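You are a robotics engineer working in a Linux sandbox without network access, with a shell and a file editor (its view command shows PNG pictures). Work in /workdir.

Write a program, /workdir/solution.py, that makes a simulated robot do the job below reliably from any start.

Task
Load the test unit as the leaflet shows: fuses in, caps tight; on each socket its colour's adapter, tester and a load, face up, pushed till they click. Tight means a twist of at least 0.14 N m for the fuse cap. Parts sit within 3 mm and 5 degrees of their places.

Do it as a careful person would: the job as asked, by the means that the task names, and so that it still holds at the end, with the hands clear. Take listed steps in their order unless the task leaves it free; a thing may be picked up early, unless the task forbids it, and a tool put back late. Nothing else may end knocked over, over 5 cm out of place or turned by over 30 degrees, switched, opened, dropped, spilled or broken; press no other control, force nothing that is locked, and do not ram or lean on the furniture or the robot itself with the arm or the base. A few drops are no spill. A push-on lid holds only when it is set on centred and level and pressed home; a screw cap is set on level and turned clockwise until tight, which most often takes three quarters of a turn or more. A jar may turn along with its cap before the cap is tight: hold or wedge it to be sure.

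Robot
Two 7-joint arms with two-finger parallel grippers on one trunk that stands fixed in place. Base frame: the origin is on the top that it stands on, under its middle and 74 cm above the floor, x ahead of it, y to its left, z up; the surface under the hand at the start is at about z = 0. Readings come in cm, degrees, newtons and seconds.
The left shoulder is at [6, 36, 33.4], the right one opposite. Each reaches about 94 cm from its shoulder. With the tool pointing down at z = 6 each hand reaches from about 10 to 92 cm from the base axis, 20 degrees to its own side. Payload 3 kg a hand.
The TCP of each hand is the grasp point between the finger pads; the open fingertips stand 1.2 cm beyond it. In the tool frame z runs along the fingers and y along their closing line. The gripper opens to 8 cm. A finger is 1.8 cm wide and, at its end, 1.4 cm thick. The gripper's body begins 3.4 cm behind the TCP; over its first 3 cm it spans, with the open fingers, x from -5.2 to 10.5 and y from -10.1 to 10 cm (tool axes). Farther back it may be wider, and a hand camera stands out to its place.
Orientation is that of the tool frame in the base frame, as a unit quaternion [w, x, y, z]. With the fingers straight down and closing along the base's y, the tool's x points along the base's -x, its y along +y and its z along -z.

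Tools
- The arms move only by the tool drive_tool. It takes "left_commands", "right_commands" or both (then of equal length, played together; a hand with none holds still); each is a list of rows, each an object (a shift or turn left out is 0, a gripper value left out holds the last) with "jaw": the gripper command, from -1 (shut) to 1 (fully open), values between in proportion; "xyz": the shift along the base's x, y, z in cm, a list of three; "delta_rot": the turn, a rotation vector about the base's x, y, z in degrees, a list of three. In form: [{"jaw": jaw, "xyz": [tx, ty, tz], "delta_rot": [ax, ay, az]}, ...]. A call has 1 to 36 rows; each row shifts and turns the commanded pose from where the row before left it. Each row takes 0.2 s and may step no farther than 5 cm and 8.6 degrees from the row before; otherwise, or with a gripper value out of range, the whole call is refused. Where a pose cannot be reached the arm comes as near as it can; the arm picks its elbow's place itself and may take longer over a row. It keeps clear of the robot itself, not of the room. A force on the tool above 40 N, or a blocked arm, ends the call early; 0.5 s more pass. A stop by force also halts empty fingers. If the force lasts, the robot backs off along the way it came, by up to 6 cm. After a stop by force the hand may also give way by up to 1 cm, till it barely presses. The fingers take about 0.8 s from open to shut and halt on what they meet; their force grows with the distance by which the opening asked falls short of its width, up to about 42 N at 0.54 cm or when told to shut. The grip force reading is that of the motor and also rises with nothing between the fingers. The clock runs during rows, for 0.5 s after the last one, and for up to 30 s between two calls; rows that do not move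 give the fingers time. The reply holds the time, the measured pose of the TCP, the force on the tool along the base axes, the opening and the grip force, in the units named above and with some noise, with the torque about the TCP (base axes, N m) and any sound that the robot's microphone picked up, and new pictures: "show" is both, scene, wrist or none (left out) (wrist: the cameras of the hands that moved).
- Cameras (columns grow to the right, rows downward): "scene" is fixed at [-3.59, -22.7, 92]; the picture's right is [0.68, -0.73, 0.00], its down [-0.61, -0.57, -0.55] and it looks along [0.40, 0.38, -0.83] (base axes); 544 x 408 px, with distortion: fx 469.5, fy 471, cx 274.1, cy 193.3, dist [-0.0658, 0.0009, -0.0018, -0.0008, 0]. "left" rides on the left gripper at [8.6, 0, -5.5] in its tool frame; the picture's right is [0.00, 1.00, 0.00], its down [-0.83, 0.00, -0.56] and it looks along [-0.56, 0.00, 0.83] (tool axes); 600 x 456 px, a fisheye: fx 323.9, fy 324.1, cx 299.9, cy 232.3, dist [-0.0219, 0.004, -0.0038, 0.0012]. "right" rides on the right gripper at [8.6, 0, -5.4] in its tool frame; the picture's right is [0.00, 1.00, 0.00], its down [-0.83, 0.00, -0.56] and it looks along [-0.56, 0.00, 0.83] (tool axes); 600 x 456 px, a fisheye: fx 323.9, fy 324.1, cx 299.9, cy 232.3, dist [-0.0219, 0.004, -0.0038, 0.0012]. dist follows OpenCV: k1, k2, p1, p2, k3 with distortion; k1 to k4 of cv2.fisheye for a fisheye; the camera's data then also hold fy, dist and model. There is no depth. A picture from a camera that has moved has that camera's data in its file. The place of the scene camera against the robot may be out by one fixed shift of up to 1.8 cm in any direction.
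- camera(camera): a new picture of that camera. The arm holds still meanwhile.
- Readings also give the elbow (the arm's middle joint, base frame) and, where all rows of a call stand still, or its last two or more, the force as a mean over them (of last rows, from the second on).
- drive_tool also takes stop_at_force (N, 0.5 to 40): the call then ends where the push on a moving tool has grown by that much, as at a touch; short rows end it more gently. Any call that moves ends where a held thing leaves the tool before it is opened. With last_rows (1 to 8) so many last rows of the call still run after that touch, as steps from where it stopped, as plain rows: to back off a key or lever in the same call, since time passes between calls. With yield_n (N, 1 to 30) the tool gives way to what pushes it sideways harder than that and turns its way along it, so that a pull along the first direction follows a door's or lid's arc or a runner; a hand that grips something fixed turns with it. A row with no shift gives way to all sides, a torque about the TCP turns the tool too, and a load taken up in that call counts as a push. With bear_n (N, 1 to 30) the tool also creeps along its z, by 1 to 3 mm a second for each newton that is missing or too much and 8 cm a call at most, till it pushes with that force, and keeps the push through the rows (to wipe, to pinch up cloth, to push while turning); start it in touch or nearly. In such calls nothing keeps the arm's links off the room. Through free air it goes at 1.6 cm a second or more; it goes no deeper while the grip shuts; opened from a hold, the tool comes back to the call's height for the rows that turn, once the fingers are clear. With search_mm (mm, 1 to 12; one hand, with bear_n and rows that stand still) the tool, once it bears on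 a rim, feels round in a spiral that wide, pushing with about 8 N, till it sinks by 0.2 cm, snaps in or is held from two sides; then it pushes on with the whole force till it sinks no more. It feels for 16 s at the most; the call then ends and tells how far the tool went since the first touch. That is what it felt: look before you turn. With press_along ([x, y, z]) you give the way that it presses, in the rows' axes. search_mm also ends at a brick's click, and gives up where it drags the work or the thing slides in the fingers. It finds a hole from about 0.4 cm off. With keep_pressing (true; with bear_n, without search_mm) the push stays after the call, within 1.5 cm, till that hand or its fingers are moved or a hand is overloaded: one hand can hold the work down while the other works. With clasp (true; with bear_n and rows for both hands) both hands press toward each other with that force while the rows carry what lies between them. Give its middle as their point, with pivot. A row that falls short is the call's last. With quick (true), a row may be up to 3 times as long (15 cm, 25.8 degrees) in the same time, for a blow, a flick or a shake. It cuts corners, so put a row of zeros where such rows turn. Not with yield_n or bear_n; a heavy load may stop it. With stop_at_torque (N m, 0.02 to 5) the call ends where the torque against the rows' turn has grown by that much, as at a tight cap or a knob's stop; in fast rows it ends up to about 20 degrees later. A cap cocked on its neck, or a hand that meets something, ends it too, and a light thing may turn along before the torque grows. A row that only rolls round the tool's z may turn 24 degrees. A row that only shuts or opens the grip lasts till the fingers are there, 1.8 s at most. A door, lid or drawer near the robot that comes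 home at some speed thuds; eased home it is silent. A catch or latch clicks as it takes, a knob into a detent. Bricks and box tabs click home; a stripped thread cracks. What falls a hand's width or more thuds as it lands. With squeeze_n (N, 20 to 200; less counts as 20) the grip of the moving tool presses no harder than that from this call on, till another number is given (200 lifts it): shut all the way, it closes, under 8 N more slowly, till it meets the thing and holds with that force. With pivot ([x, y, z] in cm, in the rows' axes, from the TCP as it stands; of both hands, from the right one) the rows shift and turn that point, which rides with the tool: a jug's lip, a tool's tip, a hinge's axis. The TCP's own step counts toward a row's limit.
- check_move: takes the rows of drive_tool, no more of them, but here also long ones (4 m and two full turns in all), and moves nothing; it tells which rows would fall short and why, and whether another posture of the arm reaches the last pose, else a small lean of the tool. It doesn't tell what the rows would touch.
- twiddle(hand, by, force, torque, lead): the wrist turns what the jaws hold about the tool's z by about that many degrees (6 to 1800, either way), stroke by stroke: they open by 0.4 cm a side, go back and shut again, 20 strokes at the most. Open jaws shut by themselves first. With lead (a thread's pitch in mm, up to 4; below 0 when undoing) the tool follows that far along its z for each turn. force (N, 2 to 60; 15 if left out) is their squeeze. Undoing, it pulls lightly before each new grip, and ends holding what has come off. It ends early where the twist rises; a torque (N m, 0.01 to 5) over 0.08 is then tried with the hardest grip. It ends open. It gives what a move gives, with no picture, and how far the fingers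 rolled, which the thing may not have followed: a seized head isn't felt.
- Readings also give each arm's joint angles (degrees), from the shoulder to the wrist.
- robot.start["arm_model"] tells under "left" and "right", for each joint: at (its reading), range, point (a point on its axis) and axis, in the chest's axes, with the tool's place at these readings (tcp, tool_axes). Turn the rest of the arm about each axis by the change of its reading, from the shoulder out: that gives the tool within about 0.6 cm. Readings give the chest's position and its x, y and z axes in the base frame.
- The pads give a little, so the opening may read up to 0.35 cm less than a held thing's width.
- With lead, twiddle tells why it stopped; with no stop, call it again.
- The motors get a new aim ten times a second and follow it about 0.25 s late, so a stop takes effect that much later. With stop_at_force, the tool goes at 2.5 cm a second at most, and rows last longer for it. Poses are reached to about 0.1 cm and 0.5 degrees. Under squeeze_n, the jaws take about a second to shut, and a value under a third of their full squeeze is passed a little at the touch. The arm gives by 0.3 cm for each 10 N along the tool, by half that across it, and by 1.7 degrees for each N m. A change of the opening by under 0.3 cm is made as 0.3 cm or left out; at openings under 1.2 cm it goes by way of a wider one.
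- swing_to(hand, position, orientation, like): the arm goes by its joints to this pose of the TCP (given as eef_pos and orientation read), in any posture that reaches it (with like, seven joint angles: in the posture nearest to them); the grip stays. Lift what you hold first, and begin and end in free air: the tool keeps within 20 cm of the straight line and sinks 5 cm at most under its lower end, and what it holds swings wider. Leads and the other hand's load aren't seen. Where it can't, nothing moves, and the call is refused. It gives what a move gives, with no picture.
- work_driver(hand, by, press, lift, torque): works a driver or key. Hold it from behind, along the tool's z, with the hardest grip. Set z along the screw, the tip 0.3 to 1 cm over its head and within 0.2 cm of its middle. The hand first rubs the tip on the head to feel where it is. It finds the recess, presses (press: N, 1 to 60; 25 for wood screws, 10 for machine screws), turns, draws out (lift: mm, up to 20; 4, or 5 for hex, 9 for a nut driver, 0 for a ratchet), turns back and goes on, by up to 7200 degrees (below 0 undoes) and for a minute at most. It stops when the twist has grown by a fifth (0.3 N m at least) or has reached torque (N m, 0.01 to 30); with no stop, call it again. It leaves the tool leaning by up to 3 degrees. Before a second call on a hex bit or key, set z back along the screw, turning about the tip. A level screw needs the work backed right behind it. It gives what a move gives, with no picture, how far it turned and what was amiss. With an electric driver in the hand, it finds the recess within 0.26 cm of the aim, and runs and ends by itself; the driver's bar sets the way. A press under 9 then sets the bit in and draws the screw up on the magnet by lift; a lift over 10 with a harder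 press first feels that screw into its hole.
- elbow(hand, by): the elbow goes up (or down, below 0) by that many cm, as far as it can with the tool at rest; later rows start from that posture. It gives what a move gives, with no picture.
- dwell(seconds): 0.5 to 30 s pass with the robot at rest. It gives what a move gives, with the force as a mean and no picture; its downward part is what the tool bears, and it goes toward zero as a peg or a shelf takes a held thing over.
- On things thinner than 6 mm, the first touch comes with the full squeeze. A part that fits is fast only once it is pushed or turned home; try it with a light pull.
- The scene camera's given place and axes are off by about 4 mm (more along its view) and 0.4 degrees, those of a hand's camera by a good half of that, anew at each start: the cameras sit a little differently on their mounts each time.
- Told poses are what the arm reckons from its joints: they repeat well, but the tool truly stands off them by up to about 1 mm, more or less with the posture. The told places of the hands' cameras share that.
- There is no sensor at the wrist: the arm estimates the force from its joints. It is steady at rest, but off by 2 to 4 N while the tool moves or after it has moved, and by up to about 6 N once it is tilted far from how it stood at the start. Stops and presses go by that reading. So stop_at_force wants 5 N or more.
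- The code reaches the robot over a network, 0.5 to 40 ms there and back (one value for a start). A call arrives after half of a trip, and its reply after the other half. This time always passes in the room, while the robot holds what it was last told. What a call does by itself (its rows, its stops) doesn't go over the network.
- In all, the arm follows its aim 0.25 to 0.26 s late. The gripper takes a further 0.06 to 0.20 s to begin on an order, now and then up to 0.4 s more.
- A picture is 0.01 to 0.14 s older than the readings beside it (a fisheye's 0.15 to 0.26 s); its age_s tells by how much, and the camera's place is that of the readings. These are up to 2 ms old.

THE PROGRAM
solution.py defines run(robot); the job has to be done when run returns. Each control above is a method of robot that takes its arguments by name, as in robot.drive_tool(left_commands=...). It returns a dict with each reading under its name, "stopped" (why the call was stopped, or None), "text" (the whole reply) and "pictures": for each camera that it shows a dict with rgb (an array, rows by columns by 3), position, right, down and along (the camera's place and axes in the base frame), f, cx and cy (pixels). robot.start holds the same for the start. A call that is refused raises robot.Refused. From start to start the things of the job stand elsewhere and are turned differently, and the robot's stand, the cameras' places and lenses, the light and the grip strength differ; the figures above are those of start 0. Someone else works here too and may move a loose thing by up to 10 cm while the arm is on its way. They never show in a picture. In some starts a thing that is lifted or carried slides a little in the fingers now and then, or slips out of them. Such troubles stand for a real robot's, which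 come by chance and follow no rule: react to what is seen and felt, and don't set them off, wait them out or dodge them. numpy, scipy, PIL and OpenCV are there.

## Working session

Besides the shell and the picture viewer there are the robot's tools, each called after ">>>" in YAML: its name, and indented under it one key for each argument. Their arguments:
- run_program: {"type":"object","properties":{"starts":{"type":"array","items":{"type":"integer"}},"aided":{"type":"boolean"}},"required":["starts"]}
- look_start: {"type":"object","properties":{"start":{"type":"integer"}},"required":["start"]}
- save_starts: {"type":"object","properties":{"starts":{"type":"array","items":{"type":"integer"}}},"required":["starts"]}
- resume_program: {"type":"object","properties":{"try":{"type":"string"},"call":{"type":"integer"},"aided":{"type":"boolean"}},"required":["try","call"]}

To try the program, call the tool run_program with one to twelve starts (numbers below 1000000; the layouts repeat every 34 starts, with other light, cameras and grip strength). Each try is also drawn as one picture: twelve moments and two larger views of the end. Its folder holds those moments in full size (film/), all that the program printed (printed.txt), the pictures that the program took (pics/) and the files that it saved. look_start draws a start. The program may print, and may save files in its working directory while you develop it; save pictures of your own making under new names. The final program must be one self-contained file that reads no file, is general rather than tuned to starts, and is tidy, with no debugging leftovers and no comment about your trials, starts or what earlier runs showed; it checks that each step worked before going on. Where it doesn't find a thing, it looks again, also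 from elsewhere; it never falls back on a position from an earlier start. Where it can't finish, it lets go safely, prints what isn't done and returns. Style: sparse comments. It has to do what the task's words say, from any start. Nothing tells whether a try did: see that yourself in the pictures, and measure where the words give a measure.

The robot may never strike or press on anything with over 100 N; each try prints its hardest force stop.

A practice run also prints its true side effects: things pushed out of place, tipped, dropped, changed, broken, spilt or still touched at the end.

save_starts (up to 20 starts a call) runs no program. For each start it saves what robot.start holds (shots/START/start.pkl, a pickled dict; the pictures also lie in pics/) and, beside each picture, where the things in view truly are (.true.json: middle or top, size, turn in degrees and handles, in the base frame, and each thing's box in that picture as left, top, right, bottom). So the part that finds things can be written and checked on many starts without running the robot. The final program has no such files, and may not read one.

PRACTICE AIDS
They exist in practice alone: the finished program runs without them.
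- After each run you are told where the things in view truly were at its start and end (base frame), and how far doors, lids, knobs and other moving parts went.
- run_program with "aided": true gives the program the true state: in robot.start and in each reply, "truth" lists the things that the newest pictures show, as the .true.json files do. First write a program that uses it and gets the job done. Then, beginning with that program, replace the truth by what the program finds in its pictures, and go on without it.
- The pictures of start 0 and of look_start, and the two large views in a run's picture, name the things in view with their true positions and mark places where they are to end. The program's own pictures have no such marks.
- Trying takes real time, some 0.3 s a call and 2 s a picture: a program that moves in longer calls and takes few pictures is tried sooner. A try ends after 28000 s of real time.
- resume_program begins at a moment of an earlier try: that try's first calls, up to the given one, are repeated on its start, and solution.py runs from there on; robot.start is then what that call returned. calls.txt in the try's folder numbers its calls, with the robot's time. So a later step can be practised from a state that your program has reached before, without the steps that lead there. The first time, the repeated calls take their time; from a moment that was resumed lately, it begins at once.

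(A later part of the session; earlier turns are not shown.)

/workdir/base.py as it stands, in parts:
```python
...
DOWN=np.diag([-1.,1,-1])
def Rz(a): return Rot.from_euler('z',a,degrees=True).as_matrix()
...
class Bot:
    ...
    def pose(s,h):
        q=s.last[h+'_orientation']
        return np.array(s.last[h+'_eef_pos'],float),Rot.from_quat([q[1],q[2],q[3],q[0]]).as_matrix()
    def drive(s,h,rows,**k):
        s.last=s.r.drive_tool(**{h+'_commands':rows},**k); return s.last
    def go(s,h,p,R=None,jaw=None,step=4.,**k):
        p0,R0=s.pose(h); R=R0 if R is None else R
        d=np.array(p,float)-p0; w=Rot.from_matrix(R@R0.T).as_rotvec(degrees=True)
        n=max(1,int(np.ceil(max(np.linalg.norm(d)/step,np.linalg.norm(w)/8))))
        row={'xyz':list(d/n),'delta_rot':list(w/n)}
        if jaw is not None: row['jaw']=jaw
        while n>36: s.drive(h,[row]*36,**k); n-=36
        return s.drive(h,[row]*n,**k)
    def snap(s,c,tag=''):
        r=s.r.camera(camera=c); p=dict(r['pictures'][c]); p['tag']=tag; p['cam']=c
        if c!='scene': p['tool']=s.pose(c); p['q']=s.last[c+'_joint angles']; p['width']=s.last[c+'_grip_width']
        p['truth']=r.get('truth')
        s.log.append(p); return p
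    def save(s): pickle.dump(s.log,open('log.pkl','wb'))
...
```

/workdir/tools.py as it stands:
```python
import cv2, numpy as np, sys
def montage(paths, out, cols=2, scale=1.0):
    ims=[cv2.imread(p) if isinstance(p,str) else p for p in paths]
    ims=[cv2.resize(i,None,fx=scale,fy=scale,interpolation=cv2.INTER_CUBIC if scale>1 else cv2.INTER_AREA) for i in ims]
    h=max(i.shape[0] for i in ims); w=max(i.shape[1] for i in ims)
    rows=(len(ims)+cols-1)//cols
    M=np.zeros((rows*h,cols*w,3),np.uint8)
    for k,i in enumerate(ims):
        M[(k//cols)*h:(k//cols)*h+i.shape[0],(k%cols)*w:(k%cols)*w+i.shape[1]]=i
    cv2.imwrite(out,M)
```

View /workdir/v/a.png

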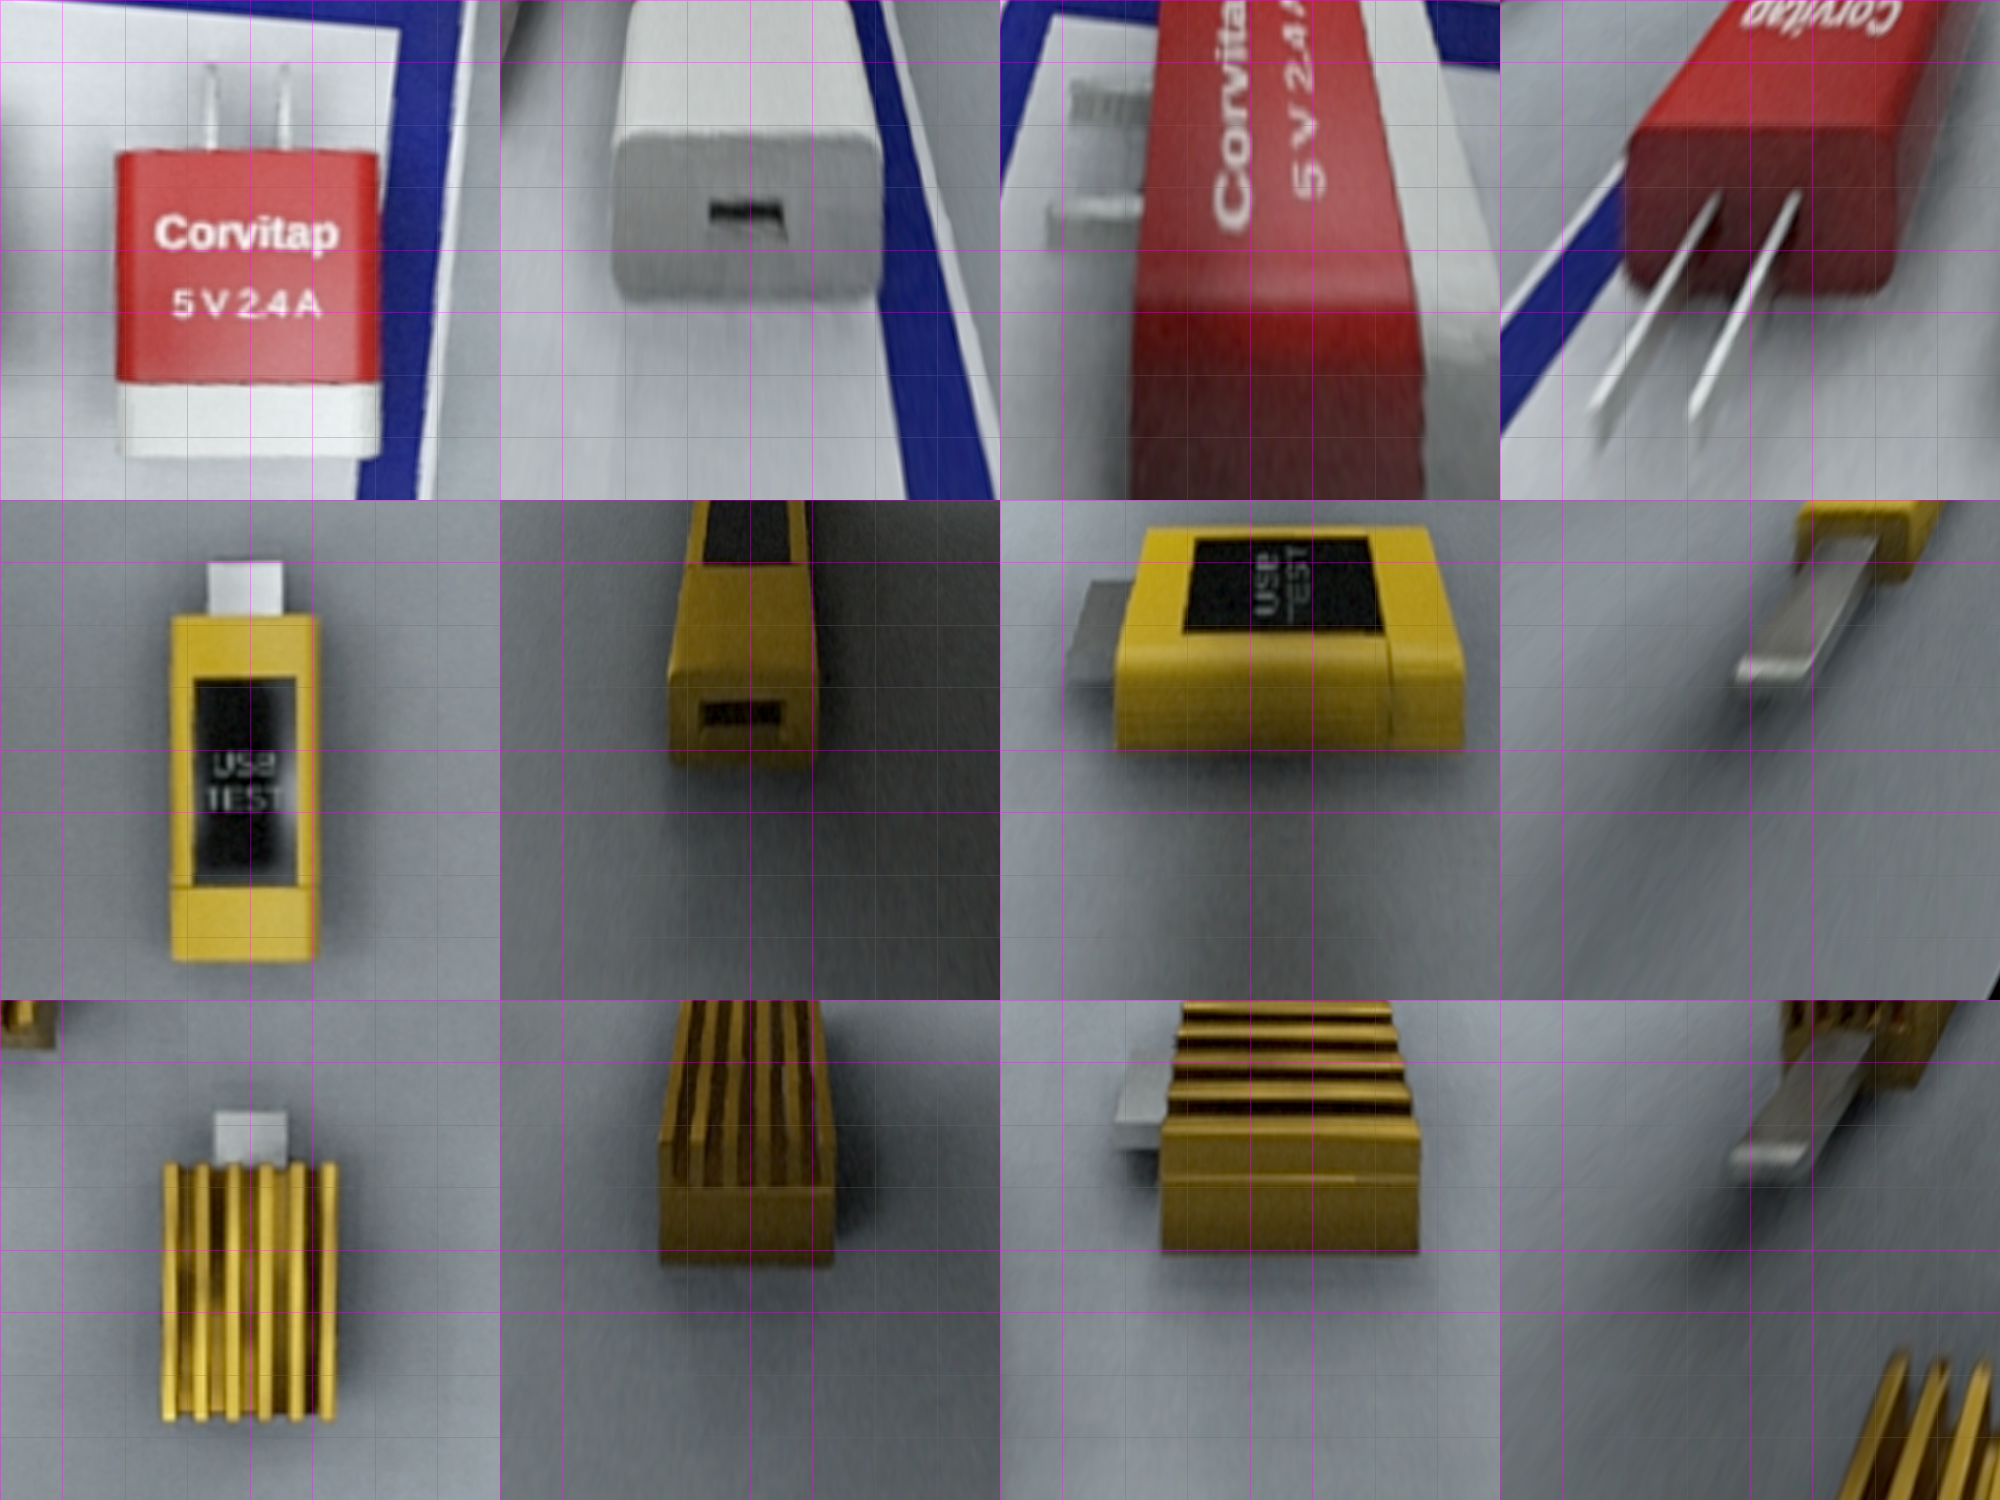

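View /workdir/v/b.png

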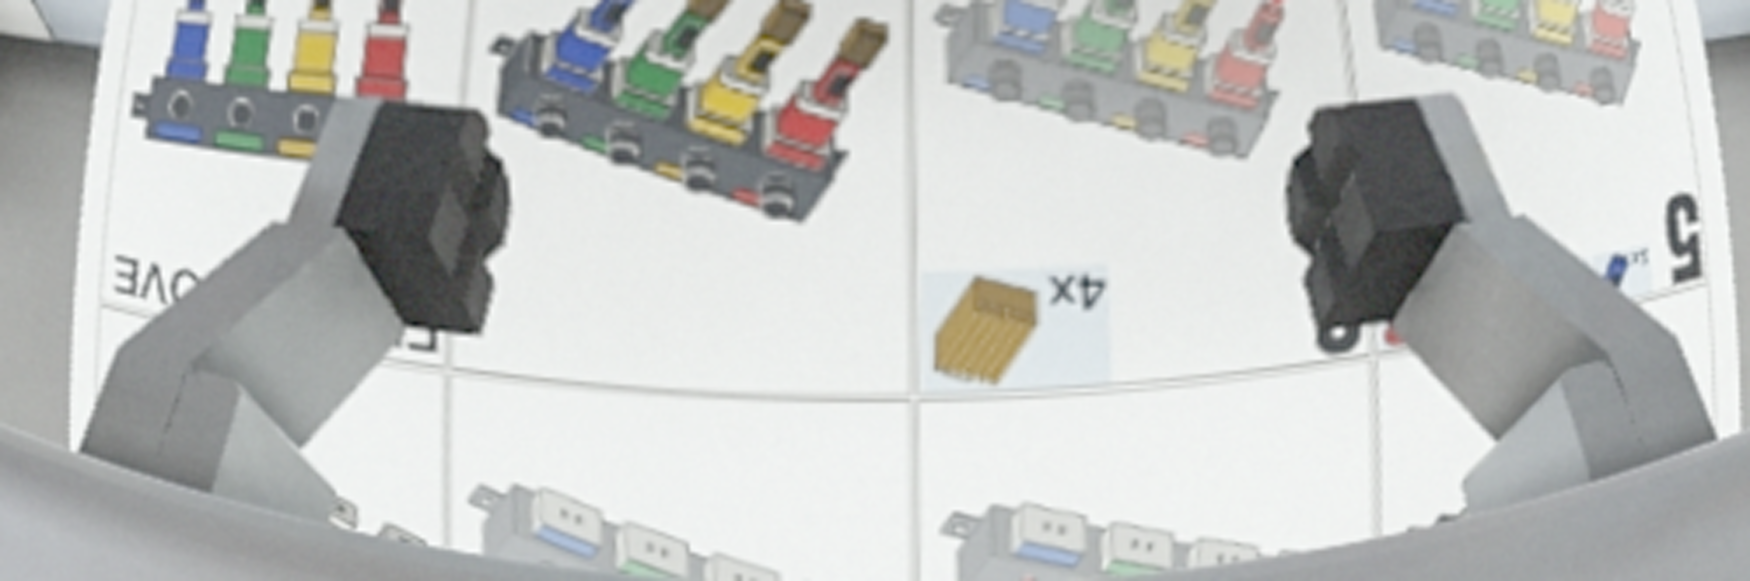

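```bash
cd /workdir; cat >> base.py <<'E'
np.set_printoptions(precision=2,suppress=True,linewidth=200)
def brief(r,h,tag=''):
    keys=('time','left_','right_','chest','left joints','right joints')
    extra=[l for l in r['text'].split('\n') if not l.startswith(keys)]
    q=r[h+'_orientation']; R=Rot.from_quat([q[1],q[2],q[3],q[0]]).as_matrix()
    print(tag,'t',r['time'],r[h+'_eef_pos'],'rot',Rot.from_matrix(R@DOWN.T).as_rotvec(degrees=True),'F',r[h+'_wrist_force'],'M',r[h+'_moment'],'w',r[h+'_grip_width'],r[h+'_grasp_force'],'|',r['stopped'],extra)
def tr(r,i):
    t=r['truth'][i]; print('   truth',t['name'],t['centre'],t['yaw'],t['tilt'])
def jaw(w): return w/4-1
def fine(b,h,p,R,n=2,v=False):
    for i in range(n):
        r=b.go(h,p,R)
        if v: brief(r,h,' fine')
    return r
E
cat > solution.py <<'E'
import sys,os; sys.path.insert(0,'/workdir')
from base import *
def run(robot):
    b=Bot(robot); h='left'
    b.go('right',[35,-30,35])
    brief(b.go(h,[36.3,21.2,10],DOWN,jaw=jaw(3)),h)
    fine(b,h,[36.3,21.2,10],DOWN,4,True)
    for d in [.02,.02,.02,.05,.05,-.05,-.05,-.02,-.02,-.02]:
        brief(b.drive(h,[{'xyz':[d,0,0]}]),h,'step %.2f'%d)
    brief(b.drive(h,[{}]),h,'idle');brief(b.drive(h,[{}]*4),h,'idle')
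    b.snap(h)
    b.go(h,[36.3,21.2,6.5]); b.snap(h)
    fine(b,h,[36.3,21.2,3.7],DOWN,2,True); b.snap(h)
    brief(b.drive(h,[{'jaw':-1}],squeeze_n=20),h,'shut'); tr(b.last,2); b.snap(h)
    brief(b.go(h,[36.3,21.2,12.5],DOWN),h); tr(b.last,2); b.snap(h)
    H=np.array([49.65,23.85,0])
    b.go(h,H+[0,0,12.5],DOWN); fine(b,h,H+[0,0,10.7],DOWN,3,True); tr(b.last,2); b.snap(h)
    for k in range(7):
        brief(b.drive(h,[{'xyz':[0,0,-.25]}]*2,stop_at_force=6),h,'down'); tr(b.last,2)
        if b.last['stopped']: break
    b.snap(h)
    brief(b.drive(h,[{'jaw':jaw(3)}]),h,'open'); tr(b.last,2)
    b.go(h,H+[0,0,12.5],DOWN); b.snap(h); tr(b.last,2)
    b.save()
E
```

```text
(no output)
```

>>> run_program:
  starts: [0]
  aided: true

```text
start 0: the program ran to its end; ended at 30 s after 39 calls; force stops 0; side effects: none; picture: runs/006_start0/film.png
truly, at the start (base frame, cm): cartridge fuse middle [43.7, 33.0, 1.9], turned 73.0 degrees; cartridge fuse middle [39.8, 3.7, 1.9], turned 166.0 degrees; cartridge fuse middle [36.3, 21.1, 1.9], turned -79.0 degrees; cartridge fuse middle [14.0, -1.0, 1.9], turned -179.0 degrees; power adapter middle [38.0, 39.8, 1.6], turned -85.0 degrees; usb tester middle [23.4, -12.2, 0.8], turned -78.0 degrees; load resistor middle [32.0, 10.0, 1.0], turned -114.0 degrees; fuse cap middle [18.2, 20.8, 1.4], turned -49.0 degrees; power adapter middle [28.6, 40.0, 1.6], turned -94.0 degrees; usb tester middle [22.1, 1.3, 0.8], turned -91.0 degrees; load resistor middle [37.0, -9.4, 1.0], turned -114.0 degrees; fuse cap middle [43.2, 20.6, 1.4], turned -102.0 degrees; power adapter middle [38.4, 47.0, 1.6], turned -87.0 degrees; usb tester middle [37.1, -2.0, 0.8], turned -93.0 degrees; load resistor middle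 [39.8, 11.8, 1.0], turned -117.0 degrees; fuse cap middle [38.9, 58.0, 1.4], turned 112.0 degrees
truly, at the end (base frame, cm): cartridge fuse middle [43.7, 33.0, 1.9], turned 73.0 degrees; cartridge fuse middle [39.8, 3.7, 1.9], turned 166.0 degrees; cartridge fuse middle [49.7, 23.8, 6.1], turned -79.0 degrees; cartridge fuse middle [14.0, -1.0, 1.9], turned -179.0 degrees; power adapter middle [38.0, 39.8, 1.6], turned -85.0 degrees; usb tester middle [23.4, -12.2, 0.8], turned -78.0 degrees; load resistor middle [32.0, 10.0, 1.0], turned -114.0 degrees; fuse cap middle [18.2, 20.8, 1.4], turned -49.0 degrees; power adapter middle [28.6, 40.0, 1.6], turned -94.0 degrees; usb tester middle [22.1, 1.3, 0.8], turned -91.0 degrees; load resistor middle [37.0, -9.4, 1.0], turned -114.0 degrees; fuse cap middle [43.2, 20.6, 1.4], turned -102.0 degrees; power adapter middle [38.4, 47.0, 1.6], turned -87.0 degrees; usb tester middle [37.1, -2.0, 0.8], turned -93.0 degrees; load resistor middle [39.8, 11.8, 1.0], turned -117.0 degrees; fuse cap middle [38.9, 58.0, 1.4], turned 112.0 degrees
01] w 3.02 0.1 | None []
step -0.02 t 13.6 [36.44, 21.18, 10.03] rot [ 0.   -0.11  0.  ] F [-1.2, -0.1, 0.2] M [0.02, -0.11, 0.0] w 3.02 0.0 | None []
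step -0.02 t 14.3 [36.34, 21.1, 10.04] rot [ 0.   -0.11  0.  ] F [-0.8, -0.3, 0.1] M [0.05, -0.01, 0.01] w 3.02 0.1 | None []
step -0.02 t 15.1 [36.35, 21.11, 10.04] rot [-0.11 -0.11  0.  ] F [-0.8, -0.3, 0.0] M [0.05, -0.01, 0.02] w 3.02 0.0 | None []
idle t 15.8 [36.34, 21.11, 10.04] rot [-0.11 -0.11  0.  ] F [-0.9, -0.3, 0.1] M [0.06, -0.02, 0.02] w 3.02 0.1 | None []
idle t 17.1 [36.34, 21.11, 10.04] rot [ 0.   -0.11  0.  ] F [-1.0, -0.2, 0.1] M [0.04, -0.02, 0.03] w 3.02 0.1 | None []
 fine t 18.6 [36.41, 21.21, 3.72] rot [0. 0. 0.] F [-1.4, 0.8, 0.9] M [-0.23, -0.25, 0.22] w 3.02 0.1 | None []
 fine t 19.4 [36.28, 21.16, 3.66] rot [ 0.   -0.11  0.  ] F [-0.6, 0.6, 0.5] M [-0.11, -0.04, 0.19] w 3.02 0.0 | None []
shut t 21.3 [36.28, 21.17, 3.65] rot [-0.11 -0.11  0.  ] F [-0.7, 0.6, 0.6] M [-0.11, -0.04, 0.19] w 0.96 20.4 | None []
   truth cartridge fuse [36.3, 21.2, 1.9] -79.0 1
 t 22.5 [36.27, 21.19, 12.5] rot [-0.11 -0.23  0.  ] F [-1.2, -0.2, 0.3] M [0.0, -0.11, -0.19] w 0.96 20.6 | None []
   truth cartridge fuse [36.3, 21.2, 10.8] -79.0 1
 fine t 24.7 [49.64, 23.77, 10.72] rot [0.   0.11 0.  ] F [-1.5, -1.0, 1.4] M [0.03, -0.21, 0.06] w 0.96 20.9 | None []
 fine t 25.4 [49.66, 23.85, 10.71] rot [0.   0.11 0.  ] F [-1.7, -0.5, 0.8] M [0.02, -0.22, 0.05] w 0.96 21.0 | None []
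 fine t 26.2 [49.65, 23.85, 10.7] rot [0.   0.11 0.  ] F [-1.8, -0.5, 0.7] M [0.02, -0.22, 0.06] w 0.96 20.8 | None []
   truth cartridge fuse [49.7, 23.9, 9.0] -79.0 1
down t 27.1 [49.67, 23.86, 10.23] rot [0.   0.11 0.  ] F [-1.2, -0.6, 1.3] M [0.01, -0.14, 0.12] w 0.96 20.8 | None []
   truth cartridge fuse [49.7, 23.9, 8.5] -79.0 1
down t 28.2 [49.66, 23.78, 10.07] rot [-0.11  0.    0.  ] F [-0.2, -1.1, 0.8] M [0.12, -0.03, -0.07] w 0.96 20.7 | stopped in row 2 (left hand): the force on the tool changed by as much as was asked; the commanded pose now lies on the row's line, as far along as the tool got ["stopped in row 2 (left hand): the force on the tool changed by as much as was asked; the commanded pose now lies on the row's line, as far along as the tool got"]
   truth cartridge fuse [49.7, 23.8, 8.3] -79.0 1
open t 29.6 [49.66, 23.77, 10.07] rot [0. 0. 0.] F [-0.3, -0.9, 0.7] M [0.11, -0.01, -0.07] w 2.95 0.0 | None []
   truth cartridge fuse [49.7, 23.8, 6.1] -79.0 0
   truth cartridge fuse [49.7, 23.8, 6.1] -79.0 0
```

```bash
cd /workdir; head -16 runs/006_start0/printed.txt; cat >> tools.py <<'E'
import pickle
def showlog(run,out='v/a.png',idx=None,cols=3,scale=1.0,crop=None,gamma=.8):
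    L=pickle.load(open(f'runs/{run}/log.pkl','rb')); idx=range(len(L)) if idx is None else idx
    ims=[]
    for i in idx:
        p=L[i]; im=p['rgb'][...,::-1]
        if p.get('model')=='fisheye': im=cv2.rotate(im,cv2.ROTATE_180)
        if crop: im=im[crop[1]:crop[3],crop[0]:crop[2]]
        im=(255*(im/255.)**gamma).astype(np.uint8).copy(); cv2.putText(im,f"{i} {p.get('tag','')}",(2,12),0,.4,(255,0,255)); ims.append(im)
    montage(ims,out,cols,scale)
E
python3 -c "
from tools import *
showlog('006_start0',cols=4,scale=1.5,crop=(140,20,460,320))"
```

```text
 t 4.9 [36.22, 21.15, 9.99] rot [0.11 0.   0.11] F [-0.5, 0.2, 1.4] M [-0.08, 0.04, 0.11] w 3.02 0.0 | None []
 fine t 5.6 [36.39, 21.25, 9.95] rot [-0.11 -0.11  0.  ] F [-1.5, 0.1, 0.8] M [-0.1, -0.06, 0.12] w 3.02 0.1 | None []
 fine t 6.3 [36.31, 21.17, 10.07] rot [-0.11 -0.11  0.  ] F [-1.6, -0.1, 0.6] M [0.02, -0.03, 0.12] w 3.02 0.0 | None []
 fine t 7.1 [36.23, 21.24, 9.95] rot [0.23 0.34 0.  ] F [-1.5, -0.3, 0.3] M [0.09, -0.13, 0.04] w 3.02 0.0 | None []
 fine t 7.8 [36.3, 21.17, 10.03] rot [-0.11 -0.11  0.  ] F [-0.9, -0.5, 0.1] M [0.15, 0.0, -0.01] w 3.02 0.0 | None []
step 0.02 t 8.5 [36.3, 21.17, 10.03] rot [ 0.   -0.11  0.  ] F [-0.9, -0.4, 0.2] M [0.14, -0.01, -0.01] w 3.02 0.1 | None []
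step 0.02 t 9.2 [36.36, 21.1, 10.04] rot [ 0.   -0.11  0.  ] F [-1.0, -0.4, 0.2] M [0.07, -0.05, 0.02] w 3.02 0.0 | None []
step 0.02 t 10.0 [36.44, 21.18, 10.03] rot [-0.11 -0.11  0.  ] F [-1.1, 0.0, 0.2] M [0.02, -0.1, 0.0] w 3.02 0.1 | None []
step 0.05 t 10.7 [36.44, 21.18, 10.03] rot [ 0.   -0.11  0.  ] F [-1.3, -0.2, 0.2] M [0.03, -0.1, 0.01] w 3.02 0.0 | None []
step 0.05 t 11.4 [36.44, 21.18, 10.03] rot [ 0.   -0.11  0.  ] F [-1.3, -0.2, 0.2] M [0.04, -0.11, 0.01] w 3.02 0.1 | None []
step -0.05 t 12.2 [36.44, 21.18, 10.03] rot [ 0.   -0.11  0.  ] F [-1.3, -0.2, 0.2] M [0.03, -0.11, -0.01] w 3.02 0.1 | None []
step -0.05 t 12.9 [36.44, 21.18, 10.03] rot [ 0.   -0.11  0.  ] F [-1.3, -0.1, 0.2] M [0.02, -0.12, 0.01] w 3.02 0.1 | None []
step -0.02 t 13.6 [36.44, 21.18, 10.03] rot [ 0.   -0.11  0.  ] F [-1.2, -0.1, 0.2] M [0.02, -0.11, 0.0] w 3.02 0.0 | None []
step -0.02 t 14.3 [36.34, 21.1, 10.04] rot [ 0.   -0.11  0.  ] F [-0.8, -0.3, 0.1] M [0.05, -0.01, 0.01] w 3.02 0.1 | None []
step -0.02 t 15.1 [36.35, 21.11, 10.04] rot [-0.11 -0.11  0.  ] F [-0.8, -0.3, 0.0] M [0.05, -0.01, 0.02] w 3.02 0.0 | None []
idle t 15.8 [36.34, 21.11, 10.04] rot [-0.11 -0.11  0.  ] F [-0.9, -0.3, 0.1] M [0.06, -0.02, 0.02] w 3.02 0.1 | None []
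```

View /workdir/v/a.png

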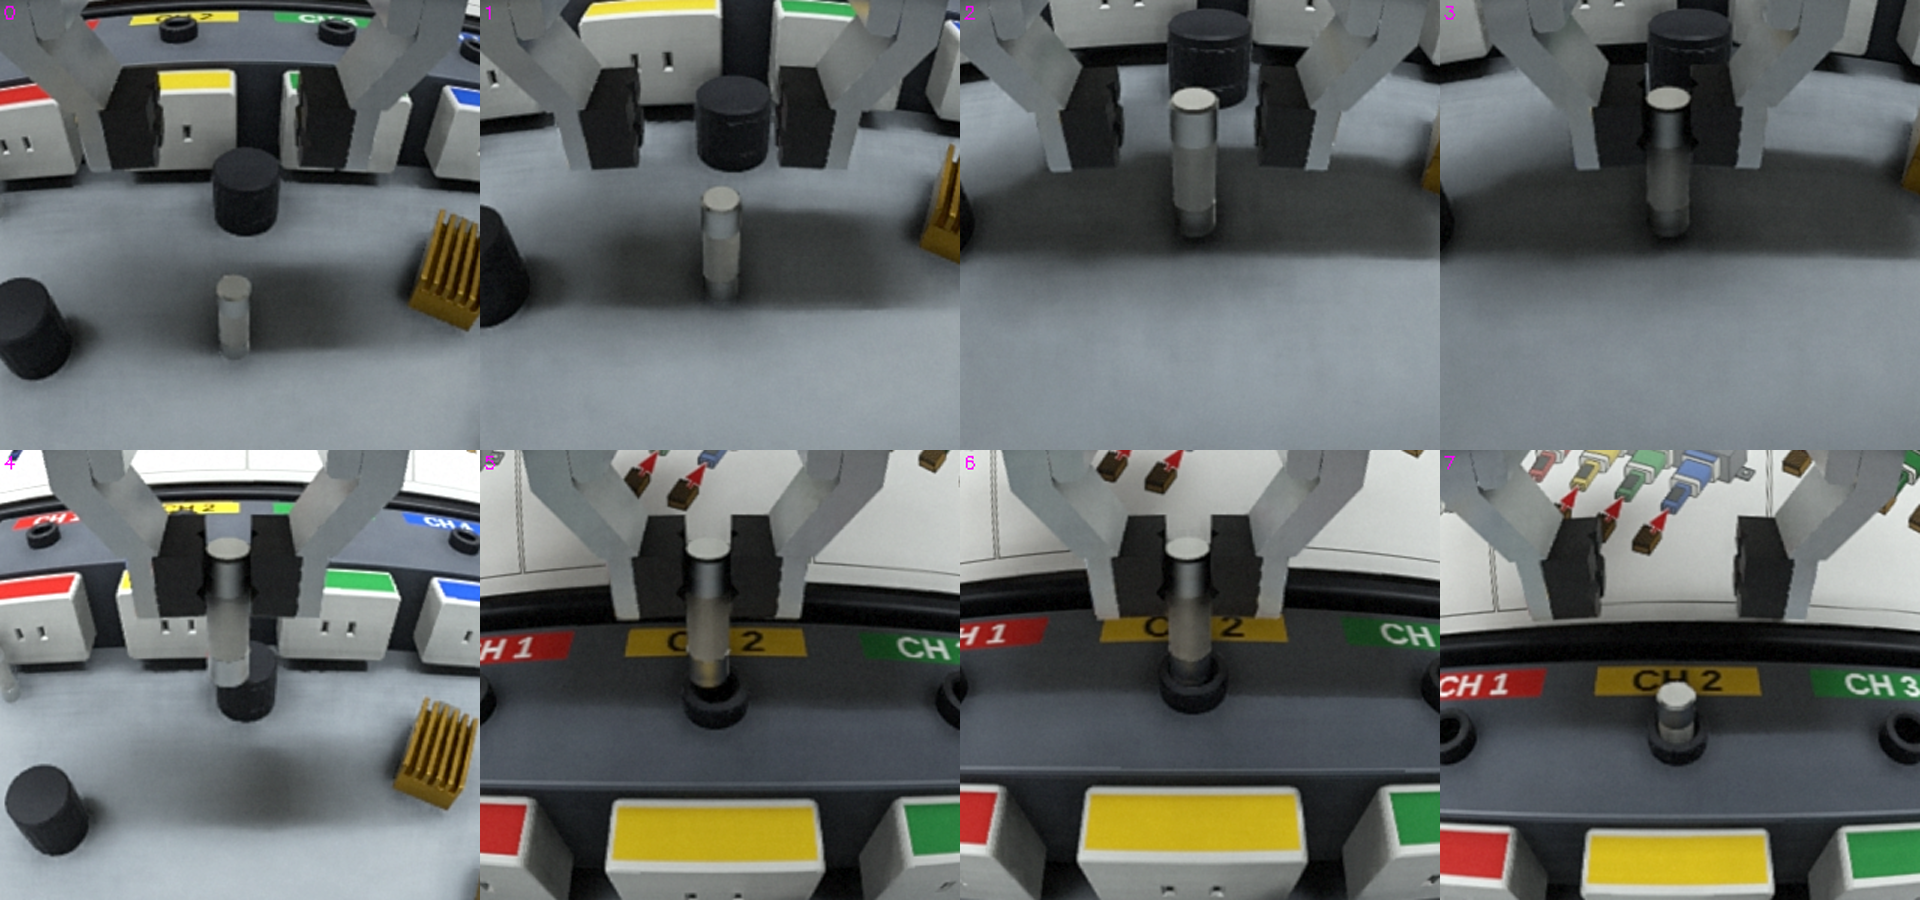

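```bash
cd /workdir; cat > solution.py <<'E'
import sys,os; sys.path.insert(0,'/workdir')
from base import *
def run(robot):
    b=Bot(robot); h='left'
    b.go(h,[38.9,58.05,12],DOWN,jaw=jaw(4.6)); b.snap(h)
    fine(b,h,[38.9,58.05,2.2],DOWN,2,True); b.snap(h)
    brief(b.drive(h,[{'jaw':-1}],squeeze_n=25),h,'shut'); tr(b.last,15); b.snap(h)
    brief(b.go(h,[38.9,58,12.5],DOWN),h); tr(b.last,15); b.snap(h)
    H=np.array([49.68,23.82,0])
    b.go(h,H+[0,0,12.5],DOWN); fine(b,h,H+[0,0,10.7],DOWN,2,True); tr(b.last,15); b.snap(h)
    brief(b.drive(h,[{'xyz':[0,0,-.25]}]*7,stop_at_force=6),h,'down'); tr(b.last,15); b.snap(h)
    brief(b.drive(h,[{'xyz':[0,0,-.1]}]*12,stop_at_force=6),h,'down'); tr(b.last,15)
    b.snap(h)
    for k in range(8):
        b.last=robot.twiddle(hand=h,by=60,force=15,torque=.2,lead=1.5); brief(b.last,h,'tw'); tr(b.last,15)
    b.go(h,H+[0,0,12.5],DOWN); b.snap(h); tr(b.last,15)
    b.save()
E
```

```text
(no output)
```

>>> resume_program:
  try: "006_start0"
  call: 38
  aided: true

```text
start 0: the program ran to its end; ended at 64 s after 27 calls; force stops 1, the hardest at 40 N; side effects: none; picture: runs/007_start0/film.png
truly, at the start (base frame, cm): cartridge fuse middle [43.7, 33.0, 1.9], turned 73.0 degrees; cartridge fuse middle [39.8, 3.7, 1.9], turned 166.0 degrees; cartridge fuse middle [36.3, 21.1, 1.9], turned -79.0 degrees; cartridge fuse middle [14.0, -1.0, 1.9], turned -179.0 degrees; power adapter middle [38.0, 39.8, 1.6], turned -85.0 degrees; usb tester middle [23.4, -12.2, 0.8], turned -78.0 degrees; load resistor middle [32.0, 10.0, 1.0], turned -114.0 degrees; fuse cap middle [18.2, 20.8, 1.4], turned -49.0 degrees; power adapter middle [28.6, 40.0, 1.6], turned -94.0 degrees; usb tester middle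 [22.1, 1.3, 0.8], turned -91.0 degrees; load resistor middle [37.0, -9.4, 1.0], turned -114.0 degrees; fuse cap middle [43.2, 20.6, 1.4], turned -102.0 degrees; power adapter middle [38.4, 47.0, 1.6], turned -87.0 degrees; usb tester middle [37.1, -2.0, 0.8], turned -93.0 degrees; load resistor middle [39.8, 11.8, 1.0], turned -117.0 degrees; fuse cap middle [38.9, 58.0, 1.4], turned 112.0 degrees
truly, at the end (base frame, cm): cartridge fuse middle [43.7, 33.0, 1.9], turned 73.0 degrees; cartridge fuse middle [39.8, 3.7, 1.9], turned 166.0 degrees; cartridge fuse middle [49.7, 23.8, 6.1], turned -79.0 degrees; cartridge fuse middle [14.0, -1.0, 1.9], turned -179.0 degrees; power adapter middle [38.0, 39.8, 1.6], turned -85.0 degrees; usb tester middle [23.4, -12.2, 0.8], turned -78.0 degrees; load resistor middle [32.0, 10.0, 1.0], turned -114.0 degrees; fuse cap middle [18.2, 20.8, 1.4], turned -49.0 degrees; power adapter middle [28.6, 40.0, 1.6], turned -94.0 degrees; usb tester middle [22.1, 1.3, 0.8], turned -91.0 degrees; load resistor middle [37.0, -9.4, 1.0], turned -114.0 degrees; fuse cap middle [43.2, 20.6, 1.4], turned -102.0 degrees; power adapter middle [38.4, 47.0, 1.6], turned -87.0 degrees; usb tester middle [37.1, -2.0, 0.8], turned -93.0 degrees; load resistor middle [39.8, 11.8, 1.0], turned -117.0 degrees; fuse cap middle [33.4, 65.1, 1.4], turned 112.0 degrees
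1] M [0.05, -0.06, -0.08] w 0.0 2.9 | the jaws are shut, and hold nothing ['stops so far: 1, the hardest at 40 N', 'fingers rolled: 0.0', 'strokes: 0', 'stopped: the jaws are shut, and hold nothing']
   truth fuse cap [33.4, 65.1, 1.4] 112.0 0
tw t 51.0 [49.76, 23.85, 9.25] rot [-0.23  0.   -0.23] F [-1.8, -0.2, 0.1] M [0.06, -0.07, -0.07] w 0.0 2.3 | the jaws are shut, and hold nothing ['stops so far: 1, the hardest at 40 N', 'fingers rolled: 0.0', 'strokes: 0', 'stopped: the jaws are shut, and hold nothing']
   truth fuse cap [33.4, 65.1, 1.4] 112.0 0
tw t 53.0 [49.76, 23.85, 9.25] rot [-0.23  0.   -0.23] F [-1.7, -0.2, 0.2] M [0.05, -0.08, -0.07] w 0.0 2.6 | the jaws are shut, and hold nothing ['stops so far: 1, the hardest at 40 N', 'fingers rolled: 0.0', 'strokes: 0', 'stopped: the jaws are shut, and hold nothing']
   truth fuse cap [33.4, 65.1, 1.4] 112.0 0
tw t 55.0 [49.76, 23.85, 9.25] rot [-0.23  0.   -0.23] F [-1.8, -0.1, 0.1] M [0.05, -0.07, -0.08] w 0.0 2.0 | the jaws are shut, and hold nothing ['stops so far: 1, the hardest at 40 N', 'fingers rolled: 0.0', 'strokes: 0', 'stopped: the jaws are shut, and hold nothing']
   truth fuse cap [33.4, 65.1, 1.4] 112.0 0
tw t 57.0 [49.76, 23.85, 9.25] rot [-0.23  0.   -0.23] F [-1.8, -0.1, 0.2] M [0.04, -0.07, -0.08] w 0.0 2.6 | the jaws are shut, and hold nothing ['stops so far: 1, the hardest at 40 N', 'fingers rolled: 0.0', 'strokes: 0', 'stopped: the jaws are shut, and hold nothing']
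   truth fuse cap [33.4, 65.1, 1.4] 112.0 0
tw t 59.1 [49.76, 23.85, 9.25] rot [-0.23  0.   -0.23] F [-1.7, -0.1, 0.2] M [0.04, -0.07, -0.08] w 0.0 2.3 | the jaws are shut, and hold nothing ['stops so far: 1, the hardest at 40 N', 'fingers rolled: 0.0', 'strokes: 0', 'stopped: the jaws are shut, and hold nothing']
   truth fuse cap [33.4, 65.1, 1.4] 112.0 0
tw t 61.1 [49.76, 23.85, 9.25] rot [-0.23  0.   -0.23] F [-1.7, -0.1, 0.2] M [0.04, -0.07, -0.08] w 0.0 2.5 | the jaws are shut, and hold nothing ['stops so far: 1, the hardest at 40 N', 'fingers rolled: 0.0', 'strokes: 0', 'stopped: the jaws are shut, and hold nothing']
   truth fuse cap [33.4, 65.1, 1.4] 112.0 0
tw t 63.1 [49.76, 23.85, 9.25] rot [-0.23  0.   -0.23] F [-1.7, -0.1, 0.2] M [0.02, -0.07, -0.08] w 0.0 2.9 | the jaws are shut, and hold nothing ['stops so far: 1, the hardest at 40 N', 'fingers rolled: 0.0', 'strokes: 0', 'stopped: the jaws are shut, and hold nothing']
   truth fuse cap [33.4, 65.1, 1.4] 112.0 0
   truth fuse cap [33.4, 65.1, 1.4] 112.0 0
```

```bash
cd /workdir; head -12 runs/007_start0/printed.txt | cut -c1-420; python3 -c "
from tools import *
showlog('007_start0',idx=[0,1,2,3],cols=2,scale=1)"
```

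```text
 fine t 34.0 [38.94, 58.05, 3.97] rot [0.46 0.23 0.  ] F [0.0, -0.8, -0.1] M [-0.07, 0.02, -0.08] w 4.56 0.0 | stopped in row 3 (left hand): the force on the tool passed its limit at 40 N (the readings are from after the stop); the commanded pose is now the measured one ['stops so far: 1, the hardest at 40 N', 'stopped in row 3 (left hand): the force on the tool passed its limit at 40 N (the readings are from after t
 fine t 34.7 [38.96, 57.99, 2.2] rot [-0.46  0.23 -0.11] F [-0.1, 0.6, 0.0] M [0.03, 0.05, 0.14] w 4.56 0.0 | None ['stops so far: 1, the hardest at 40 N']
shut t 36.8 [38.96, 58.01, 2.2] rot [-0.34  0.11 -0.11] F [0.0, 0.8, 0.0] M [0.02, 0.04, 0.14] w 0.0 2.5 | None ['stops so far: 1, the hardest at 40 N']
   truth fuse cap [33.4, 65.1, 1.4] 112.0 0
 t 38.0 [38.83, 58.09, 12.6] rot [ 0.11 -0.23  0.  ] F [-2.1, -0.3, 1.0] M [0.14, -0.31, -0.21] w 0.0 2.9 | None ['stops so far: 1, the hardest at 40 N']
   truth fuse cap [33.4, 65.1, 1.4] 112.0 0
 fine t 42.7 [49.77, 23.73, 10.73] rot [ 0.34 -0.11  0.11] F [-2.0, -0.1, 0.8] M [-0.05, -0.17, 0.16] w 0.0 1.9 | None ['stops so far: 1, the hardest at 40 N']
 fine t 43.4 [49.69, 23.84, 10.73] rot [-0.34 -0.11 -0.34] F [-1.2, -0.1, 0.1] M [0.03, -0.11, 0.21] w 0.0 2.8 | None ['stops so far: 1, the hardest at 40 N']
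   truth fuse cap [33.4, 65.1, 1.4] 112.0 0
down t 45.6 [49.77, 23.83, 9.26] rot [-0.23 -0.11 -0.23] F [-1.9, -0.1, 0.6] M [0.01, -0.07, -0.04] w 0.0 2.9 | stopped in row 7 (left hand): the force on the tool changed by as much as was asked; the commanded pose now lies on the row's line, as far along as the tool got ['stops so far: 1, the hardest at 40 N', "stopped in row 7 (left hand): the force on the tool changed by as much as was asked; the commanded pose n
   truth fuse cap [33.4, 65.1, 1.4] 112.0 0
down t 46.9 [49.76, 23.85, 9.25] rot [-0.23  0.   -0.23] F [-1.7, -0.1, 0.2] M [0.04, -0.08, -0.06] w 0.0 2.4 | stopped in row 3 (left hand): the force on the tool changed by as much as was asked; the commanded pose now lies on the row's line, as far along as the tool got ['stops so far: 1, the hardest at 40 N', "stopped in row 3 (left hand): the force on the tool changed by as much as was asked; the commanded pose n
```

View /workdir/v/a.png

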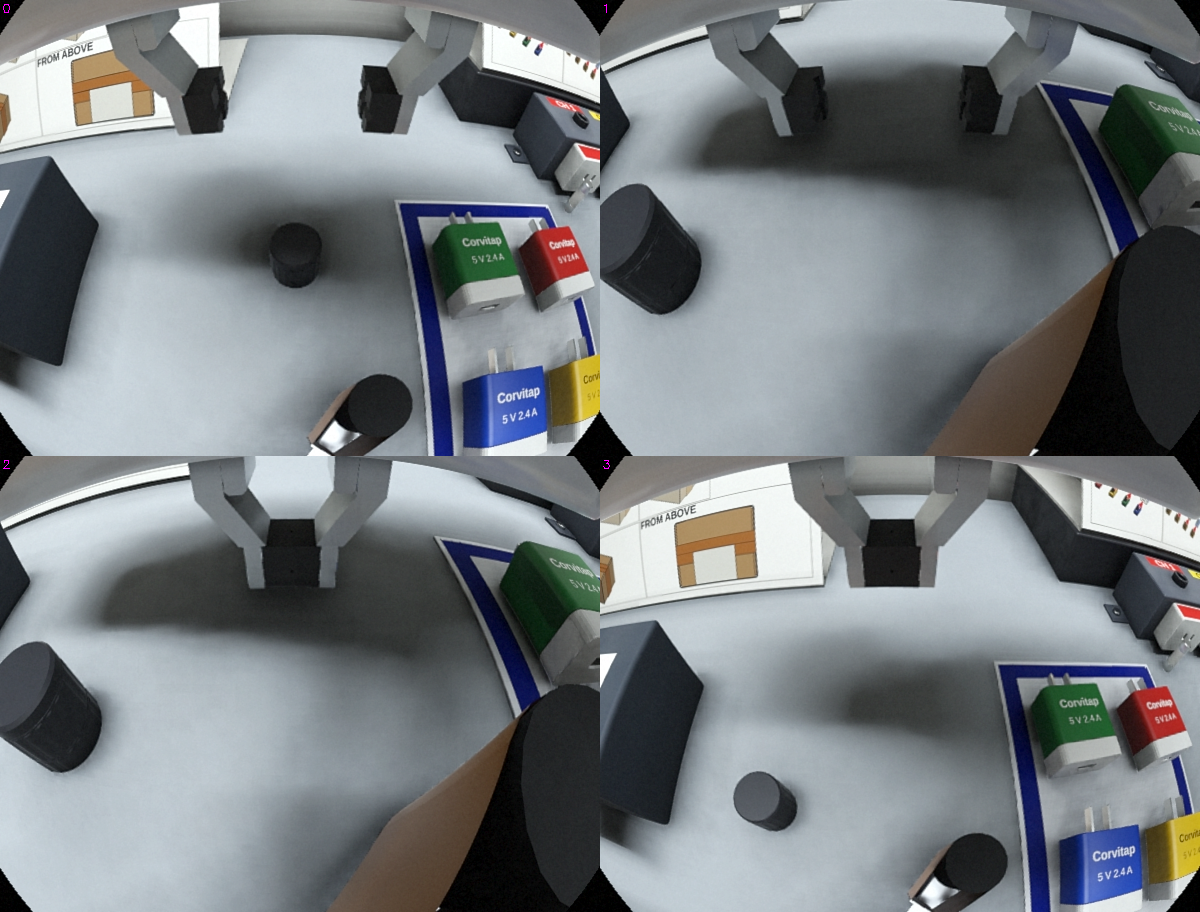

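```bash
cd /workdir; cat >> base.py <<'E'
def tpick(b,h,i,z,w,sq,back=0,yawed=False,off=(0,.05)):
    for k in range(4):
        t=b.last['truth'][i]; yaw=t['yaw']+90 if yawed else 0; R=Rz(yaw)@DOWN
        c=np.array([t['centre'][0]+off[0],t['centre'][1]+off[1],0])-Rz(yaw)@[back,0,0]
        b.go(h,np.r_[b.pose(h)[0][:2],12]); b.go(h,c+[0,0,12],R,jaw=jaw(w)); b.go(h,c+[0,0,6.],R); b.drive(h,[{}]*3)
        if b.last['truth'][i]['centre']==t['centre']: break
        print('moved',t['centre'],b.last['truth'][i]['centre'])
    brief(b.go(h,c+[0,0,z],R,stop_at_force=8),h,'at'); b.snap(h,'open')
    brief(b.drive(h,[{'jaw':-1}],squeeze_n=sq),h,'shut'); tr(b.last,i); b.snap(h,'shut')
    brief(b.go(h,c+[0,0,12.5],R),h); tr(b.last,i); b.snap(h,'lift')
E
cat > solution.py <<'E'
import sys,os; sys.path.insert(0,'/workdir')
from base import *
def run(robot):
    b=Bot(robot); h='left'
    tpick(b,h,15,2.2,4.6,25)
    H=np.array([49.68,23.82,0])
    b.go(h,H+[0,0,12.5],DOWN); fine(b,h,H+[0,0,10.7],DOWN,2,True); tr(b.last,15); b.snap(h)
    brief(b.drive(h,[{'xyz':[0,0,-.25]}]*7,stop_at_force=6),h,'down'); tr(b.last,15); b.snap(h)
    brief(b.drive(h,[{'xyz':[0,0,-.1]}]*12,stop_at_force=6),h,'down'); tr(b.last,15)
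    b.snap(h)
    for k in range(8):
        b.last=robot.twiddle(hand=h,by=60,force=15,torque=.2,lead=1.5); brief(b.last,h,'tw'); tr(b.last,15)
    b.go(h,H+[0,0,12.5],DOWN); b.snap(h); tr(b.last,15)
    b.save()
E
```

```text
(no output)
```

>>> resume_program:
  try: "006_start0"
  call: 38
  aided: true

```text
start 0: the program ran to its end; ended at 72 s after 32 calls; force stops 0; side effects: none; picture: runs/008_start0/film.png
truly, at the start (base frame, cm): cartridge fuse middle [43.7, 33.0, 1.9], turned 73.0 degrees; cartridge fuse middle [39.8, 3.7, 1.9], turned 166.0 degrees; cartridge fuse middle [36.3, 21.1, 1.9], turned -79.0 degrees; cartridge fuse middle [14.0, -1.0, 1.9], turned -179.0 degrees; power adapter middle [38.0, 39.8, 1.6], turned -85.0 degrees; usb tester middle [23.4, -12.2, 0.8], turned -78.0 degrees; load resistor middle [32.0, 10.0, 1.0], turned -114.0 degrees; fuse cap middle [18.2, 20.8, 1.4], turned -49.0 degrees; power adapter middle [28.6, 40.0, 1.6], turned -94.0 degrees; usb tester middle [22.1, 1.3, 0.8], turned -91.0 degrees; load resistor middle [37.0, -9.4, 1.0], turned -114.0 degrees; fuse cap middle [43.2, 20.6, 1.4], turned -102.0 degrees; power adapter middle [38.4, 47.0, 1.6], turned -87.0 degrees; usb tester middle [37.1, -2.0, 0.8], turned -93.0 degrees; load resistor middle [39.8, 11.8, 1.0], turned -117.0 degrees; fuse cap middle [38.9, 58.0, 1.4], turned 112.0 degrees
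truly, at the end (base frame, cm): cartridge fuse middle [43.7, 33.0, 1.9], turned 73.0 degrees; cartridge fuse middle [39.8, 3.7, 1.9], turned 166.0 degrees; cartridge fuse middle [49.7, 23.8, 6.1], turned -79.0 degrees; cartridge fuse middle [14.0, -1.0, 1.9], turned -179.0 degrees; power adapter middle [38.0, 39.8, 1.6], turned -85.0 degrees; usb tester middle [23.4, -12.2, 0.8], turned -78.0 degrees; load resistor middle [32.0, 10.0, 1.0], turned -114.0 degrees; fuse cap middle [18.2, 20.8, 1.4], turned -49.0 degrees; power adapter middle [28.6, 40.0, 1.6], turned -94.0 degrees; usb tester middle [22.1, 1.3, 0.8], turned -91.0 degrees; load resistor middle [37.0, -9.4, 1.0], turned -114.0 degrees; fuse cap middle [43.2, 20.6, 1.4], turned -102.0 degrees; power adapter middle [38.4, 47.0, 1.6], turned -87.0 degrees; usb tester middle [37.1, -2.0, 0.8], turned -93.0 degrees; load resistor middle [39.8, 11.8, 1.0], turned -117.0 degrees; fuse cap middle [33.5, 65.1, 1.4], turned 116.0 degrees
 lies on the row's line, as far along as the tool got ["stopped in row 4 (left hand): the force on the tool changed by as much as was asked; the commanded pose now lies on the row's line, as far along as the tool got"]
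   truth fuse cap [33.5, 65.1, 1.4] 116.0 0
tw t 56.9 [49.69, 23.8, 9.26] rot [-0.34  0.34  0.23] F [-0.5, 0.4, 0.0] M [-0.04, -0.14, 0.08] w 0.0 3.0 | the jaws are shut, and hold nothing ['fingers rolled: 0.0', 'strokes: 0', 'stopped: the jaws are shut, and hold nothing']
   truth fuse cap [33.5, 65.1, 1.4] 116.0 0
tw t 58.9 [49.68, 23.8, 9.26] rot [-0.34  0.34  0.23] F [-0.6, 0.3, 0.1] M [-0.02, -0.15, 0.08] w 0.0 2.4 | the jaws are shut, and hold nothing ['fingers rolled: 0.0', 'strokes: 0', 'stopped: the jaws are shut, and hold nothing']
   truth fuse cap [33.5, 65.1, 1.4] 116.0 0
tw t 60.9 [49.68, 23.8, 9.26] rot [-0.34  0.34  0.23] F [-0.6, 0.4, 0.0] M [-0.04, -0.15, 0.08] w 0.0 2.3 | the jaws are shut, and hold nothing ['fingers rolled: 0.0', 'strokes: 0', 'stopped: the jaws are shut, and hold nothing']
   truth fuse cap [33.5, 65.1, 1.4] 116.0 0
tw t 63.0 [49.68, 23.8, 9.26] rot [-0.34  0.34  0.23] F [-0.5, 0.5, 0.0] M [-0.04, -0.14, 0.09] w 0.0 2.7 | the jaws are shut, and hold nothing ['fingers rolled: 0.0', 'strokes: 0', 'stopped: the jaws are shut, and hold nothing']
   truth fuse cap [33.5, 65.1, 1.4] 116.0 0
tw t 65.0 [49.68, 23.8, 9.26] rot [-0.34  0.34  0.23] F [-0.5, 0.4, 0.0] M [-0.05, -0.14, 0.08] w 0.0 2.4 | the jaws are shut, and hold nothing ['fingers rolled: 0.0', 'strokes: 0', 'stopped: the jaws are shut, and hold nothing']
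   truth fuse cap [33.5, 65.1, 1.4] 116.0 0
tw t 67.0 [49.68, 23.8, 9.26] rot [-0.34  0.34  0.23] F [-0.5, 0.4, 0.0] M [-0.04, -0.15, 0.08] w 0.0 2.3 | the jaws are shut, and hold nothing ['fingers rolled: 0.0', 'strokes: 0', 'stopped: the jaws are shut, and hold nothing']
   truth fuse cap [33.5, 65.1, 1.4] 116.0 0
tw t 69.0 [49.68, 23.8, 9.26] rot [-0.34  0.34  0.23] F [-0.6, 0.4, 0.0] M [-0.05, -0.14, 0.07] w 0.0 2.9 | the jaws are shut, and hold nothing ['fingers rolled: 0.0', 'strokes: 0', 'stopped: the jaws are shut, and hold nothing']
   truth fuse cap [33.5, 65.1, 1.4] 116.0 0
tw t 71.1 [49.68, 23.8, 9.26] rot [-0.34  0.34  0.23] F [-0.6, 0.3, -0.1] M [-0.04, -0.15, 0.08] w 0.0 2.2 | the jaws are shut, and hold nothing ['fingers rolled: 0.0', 'strokes: 0', 'stopped: the jaws are shut, and hold nothing']
   truth fuse cap [33.5, 65.1, 1.4] 116.0 0
   truth fuse cap [33.5, 65.1, 1.4] 116.0 0
```

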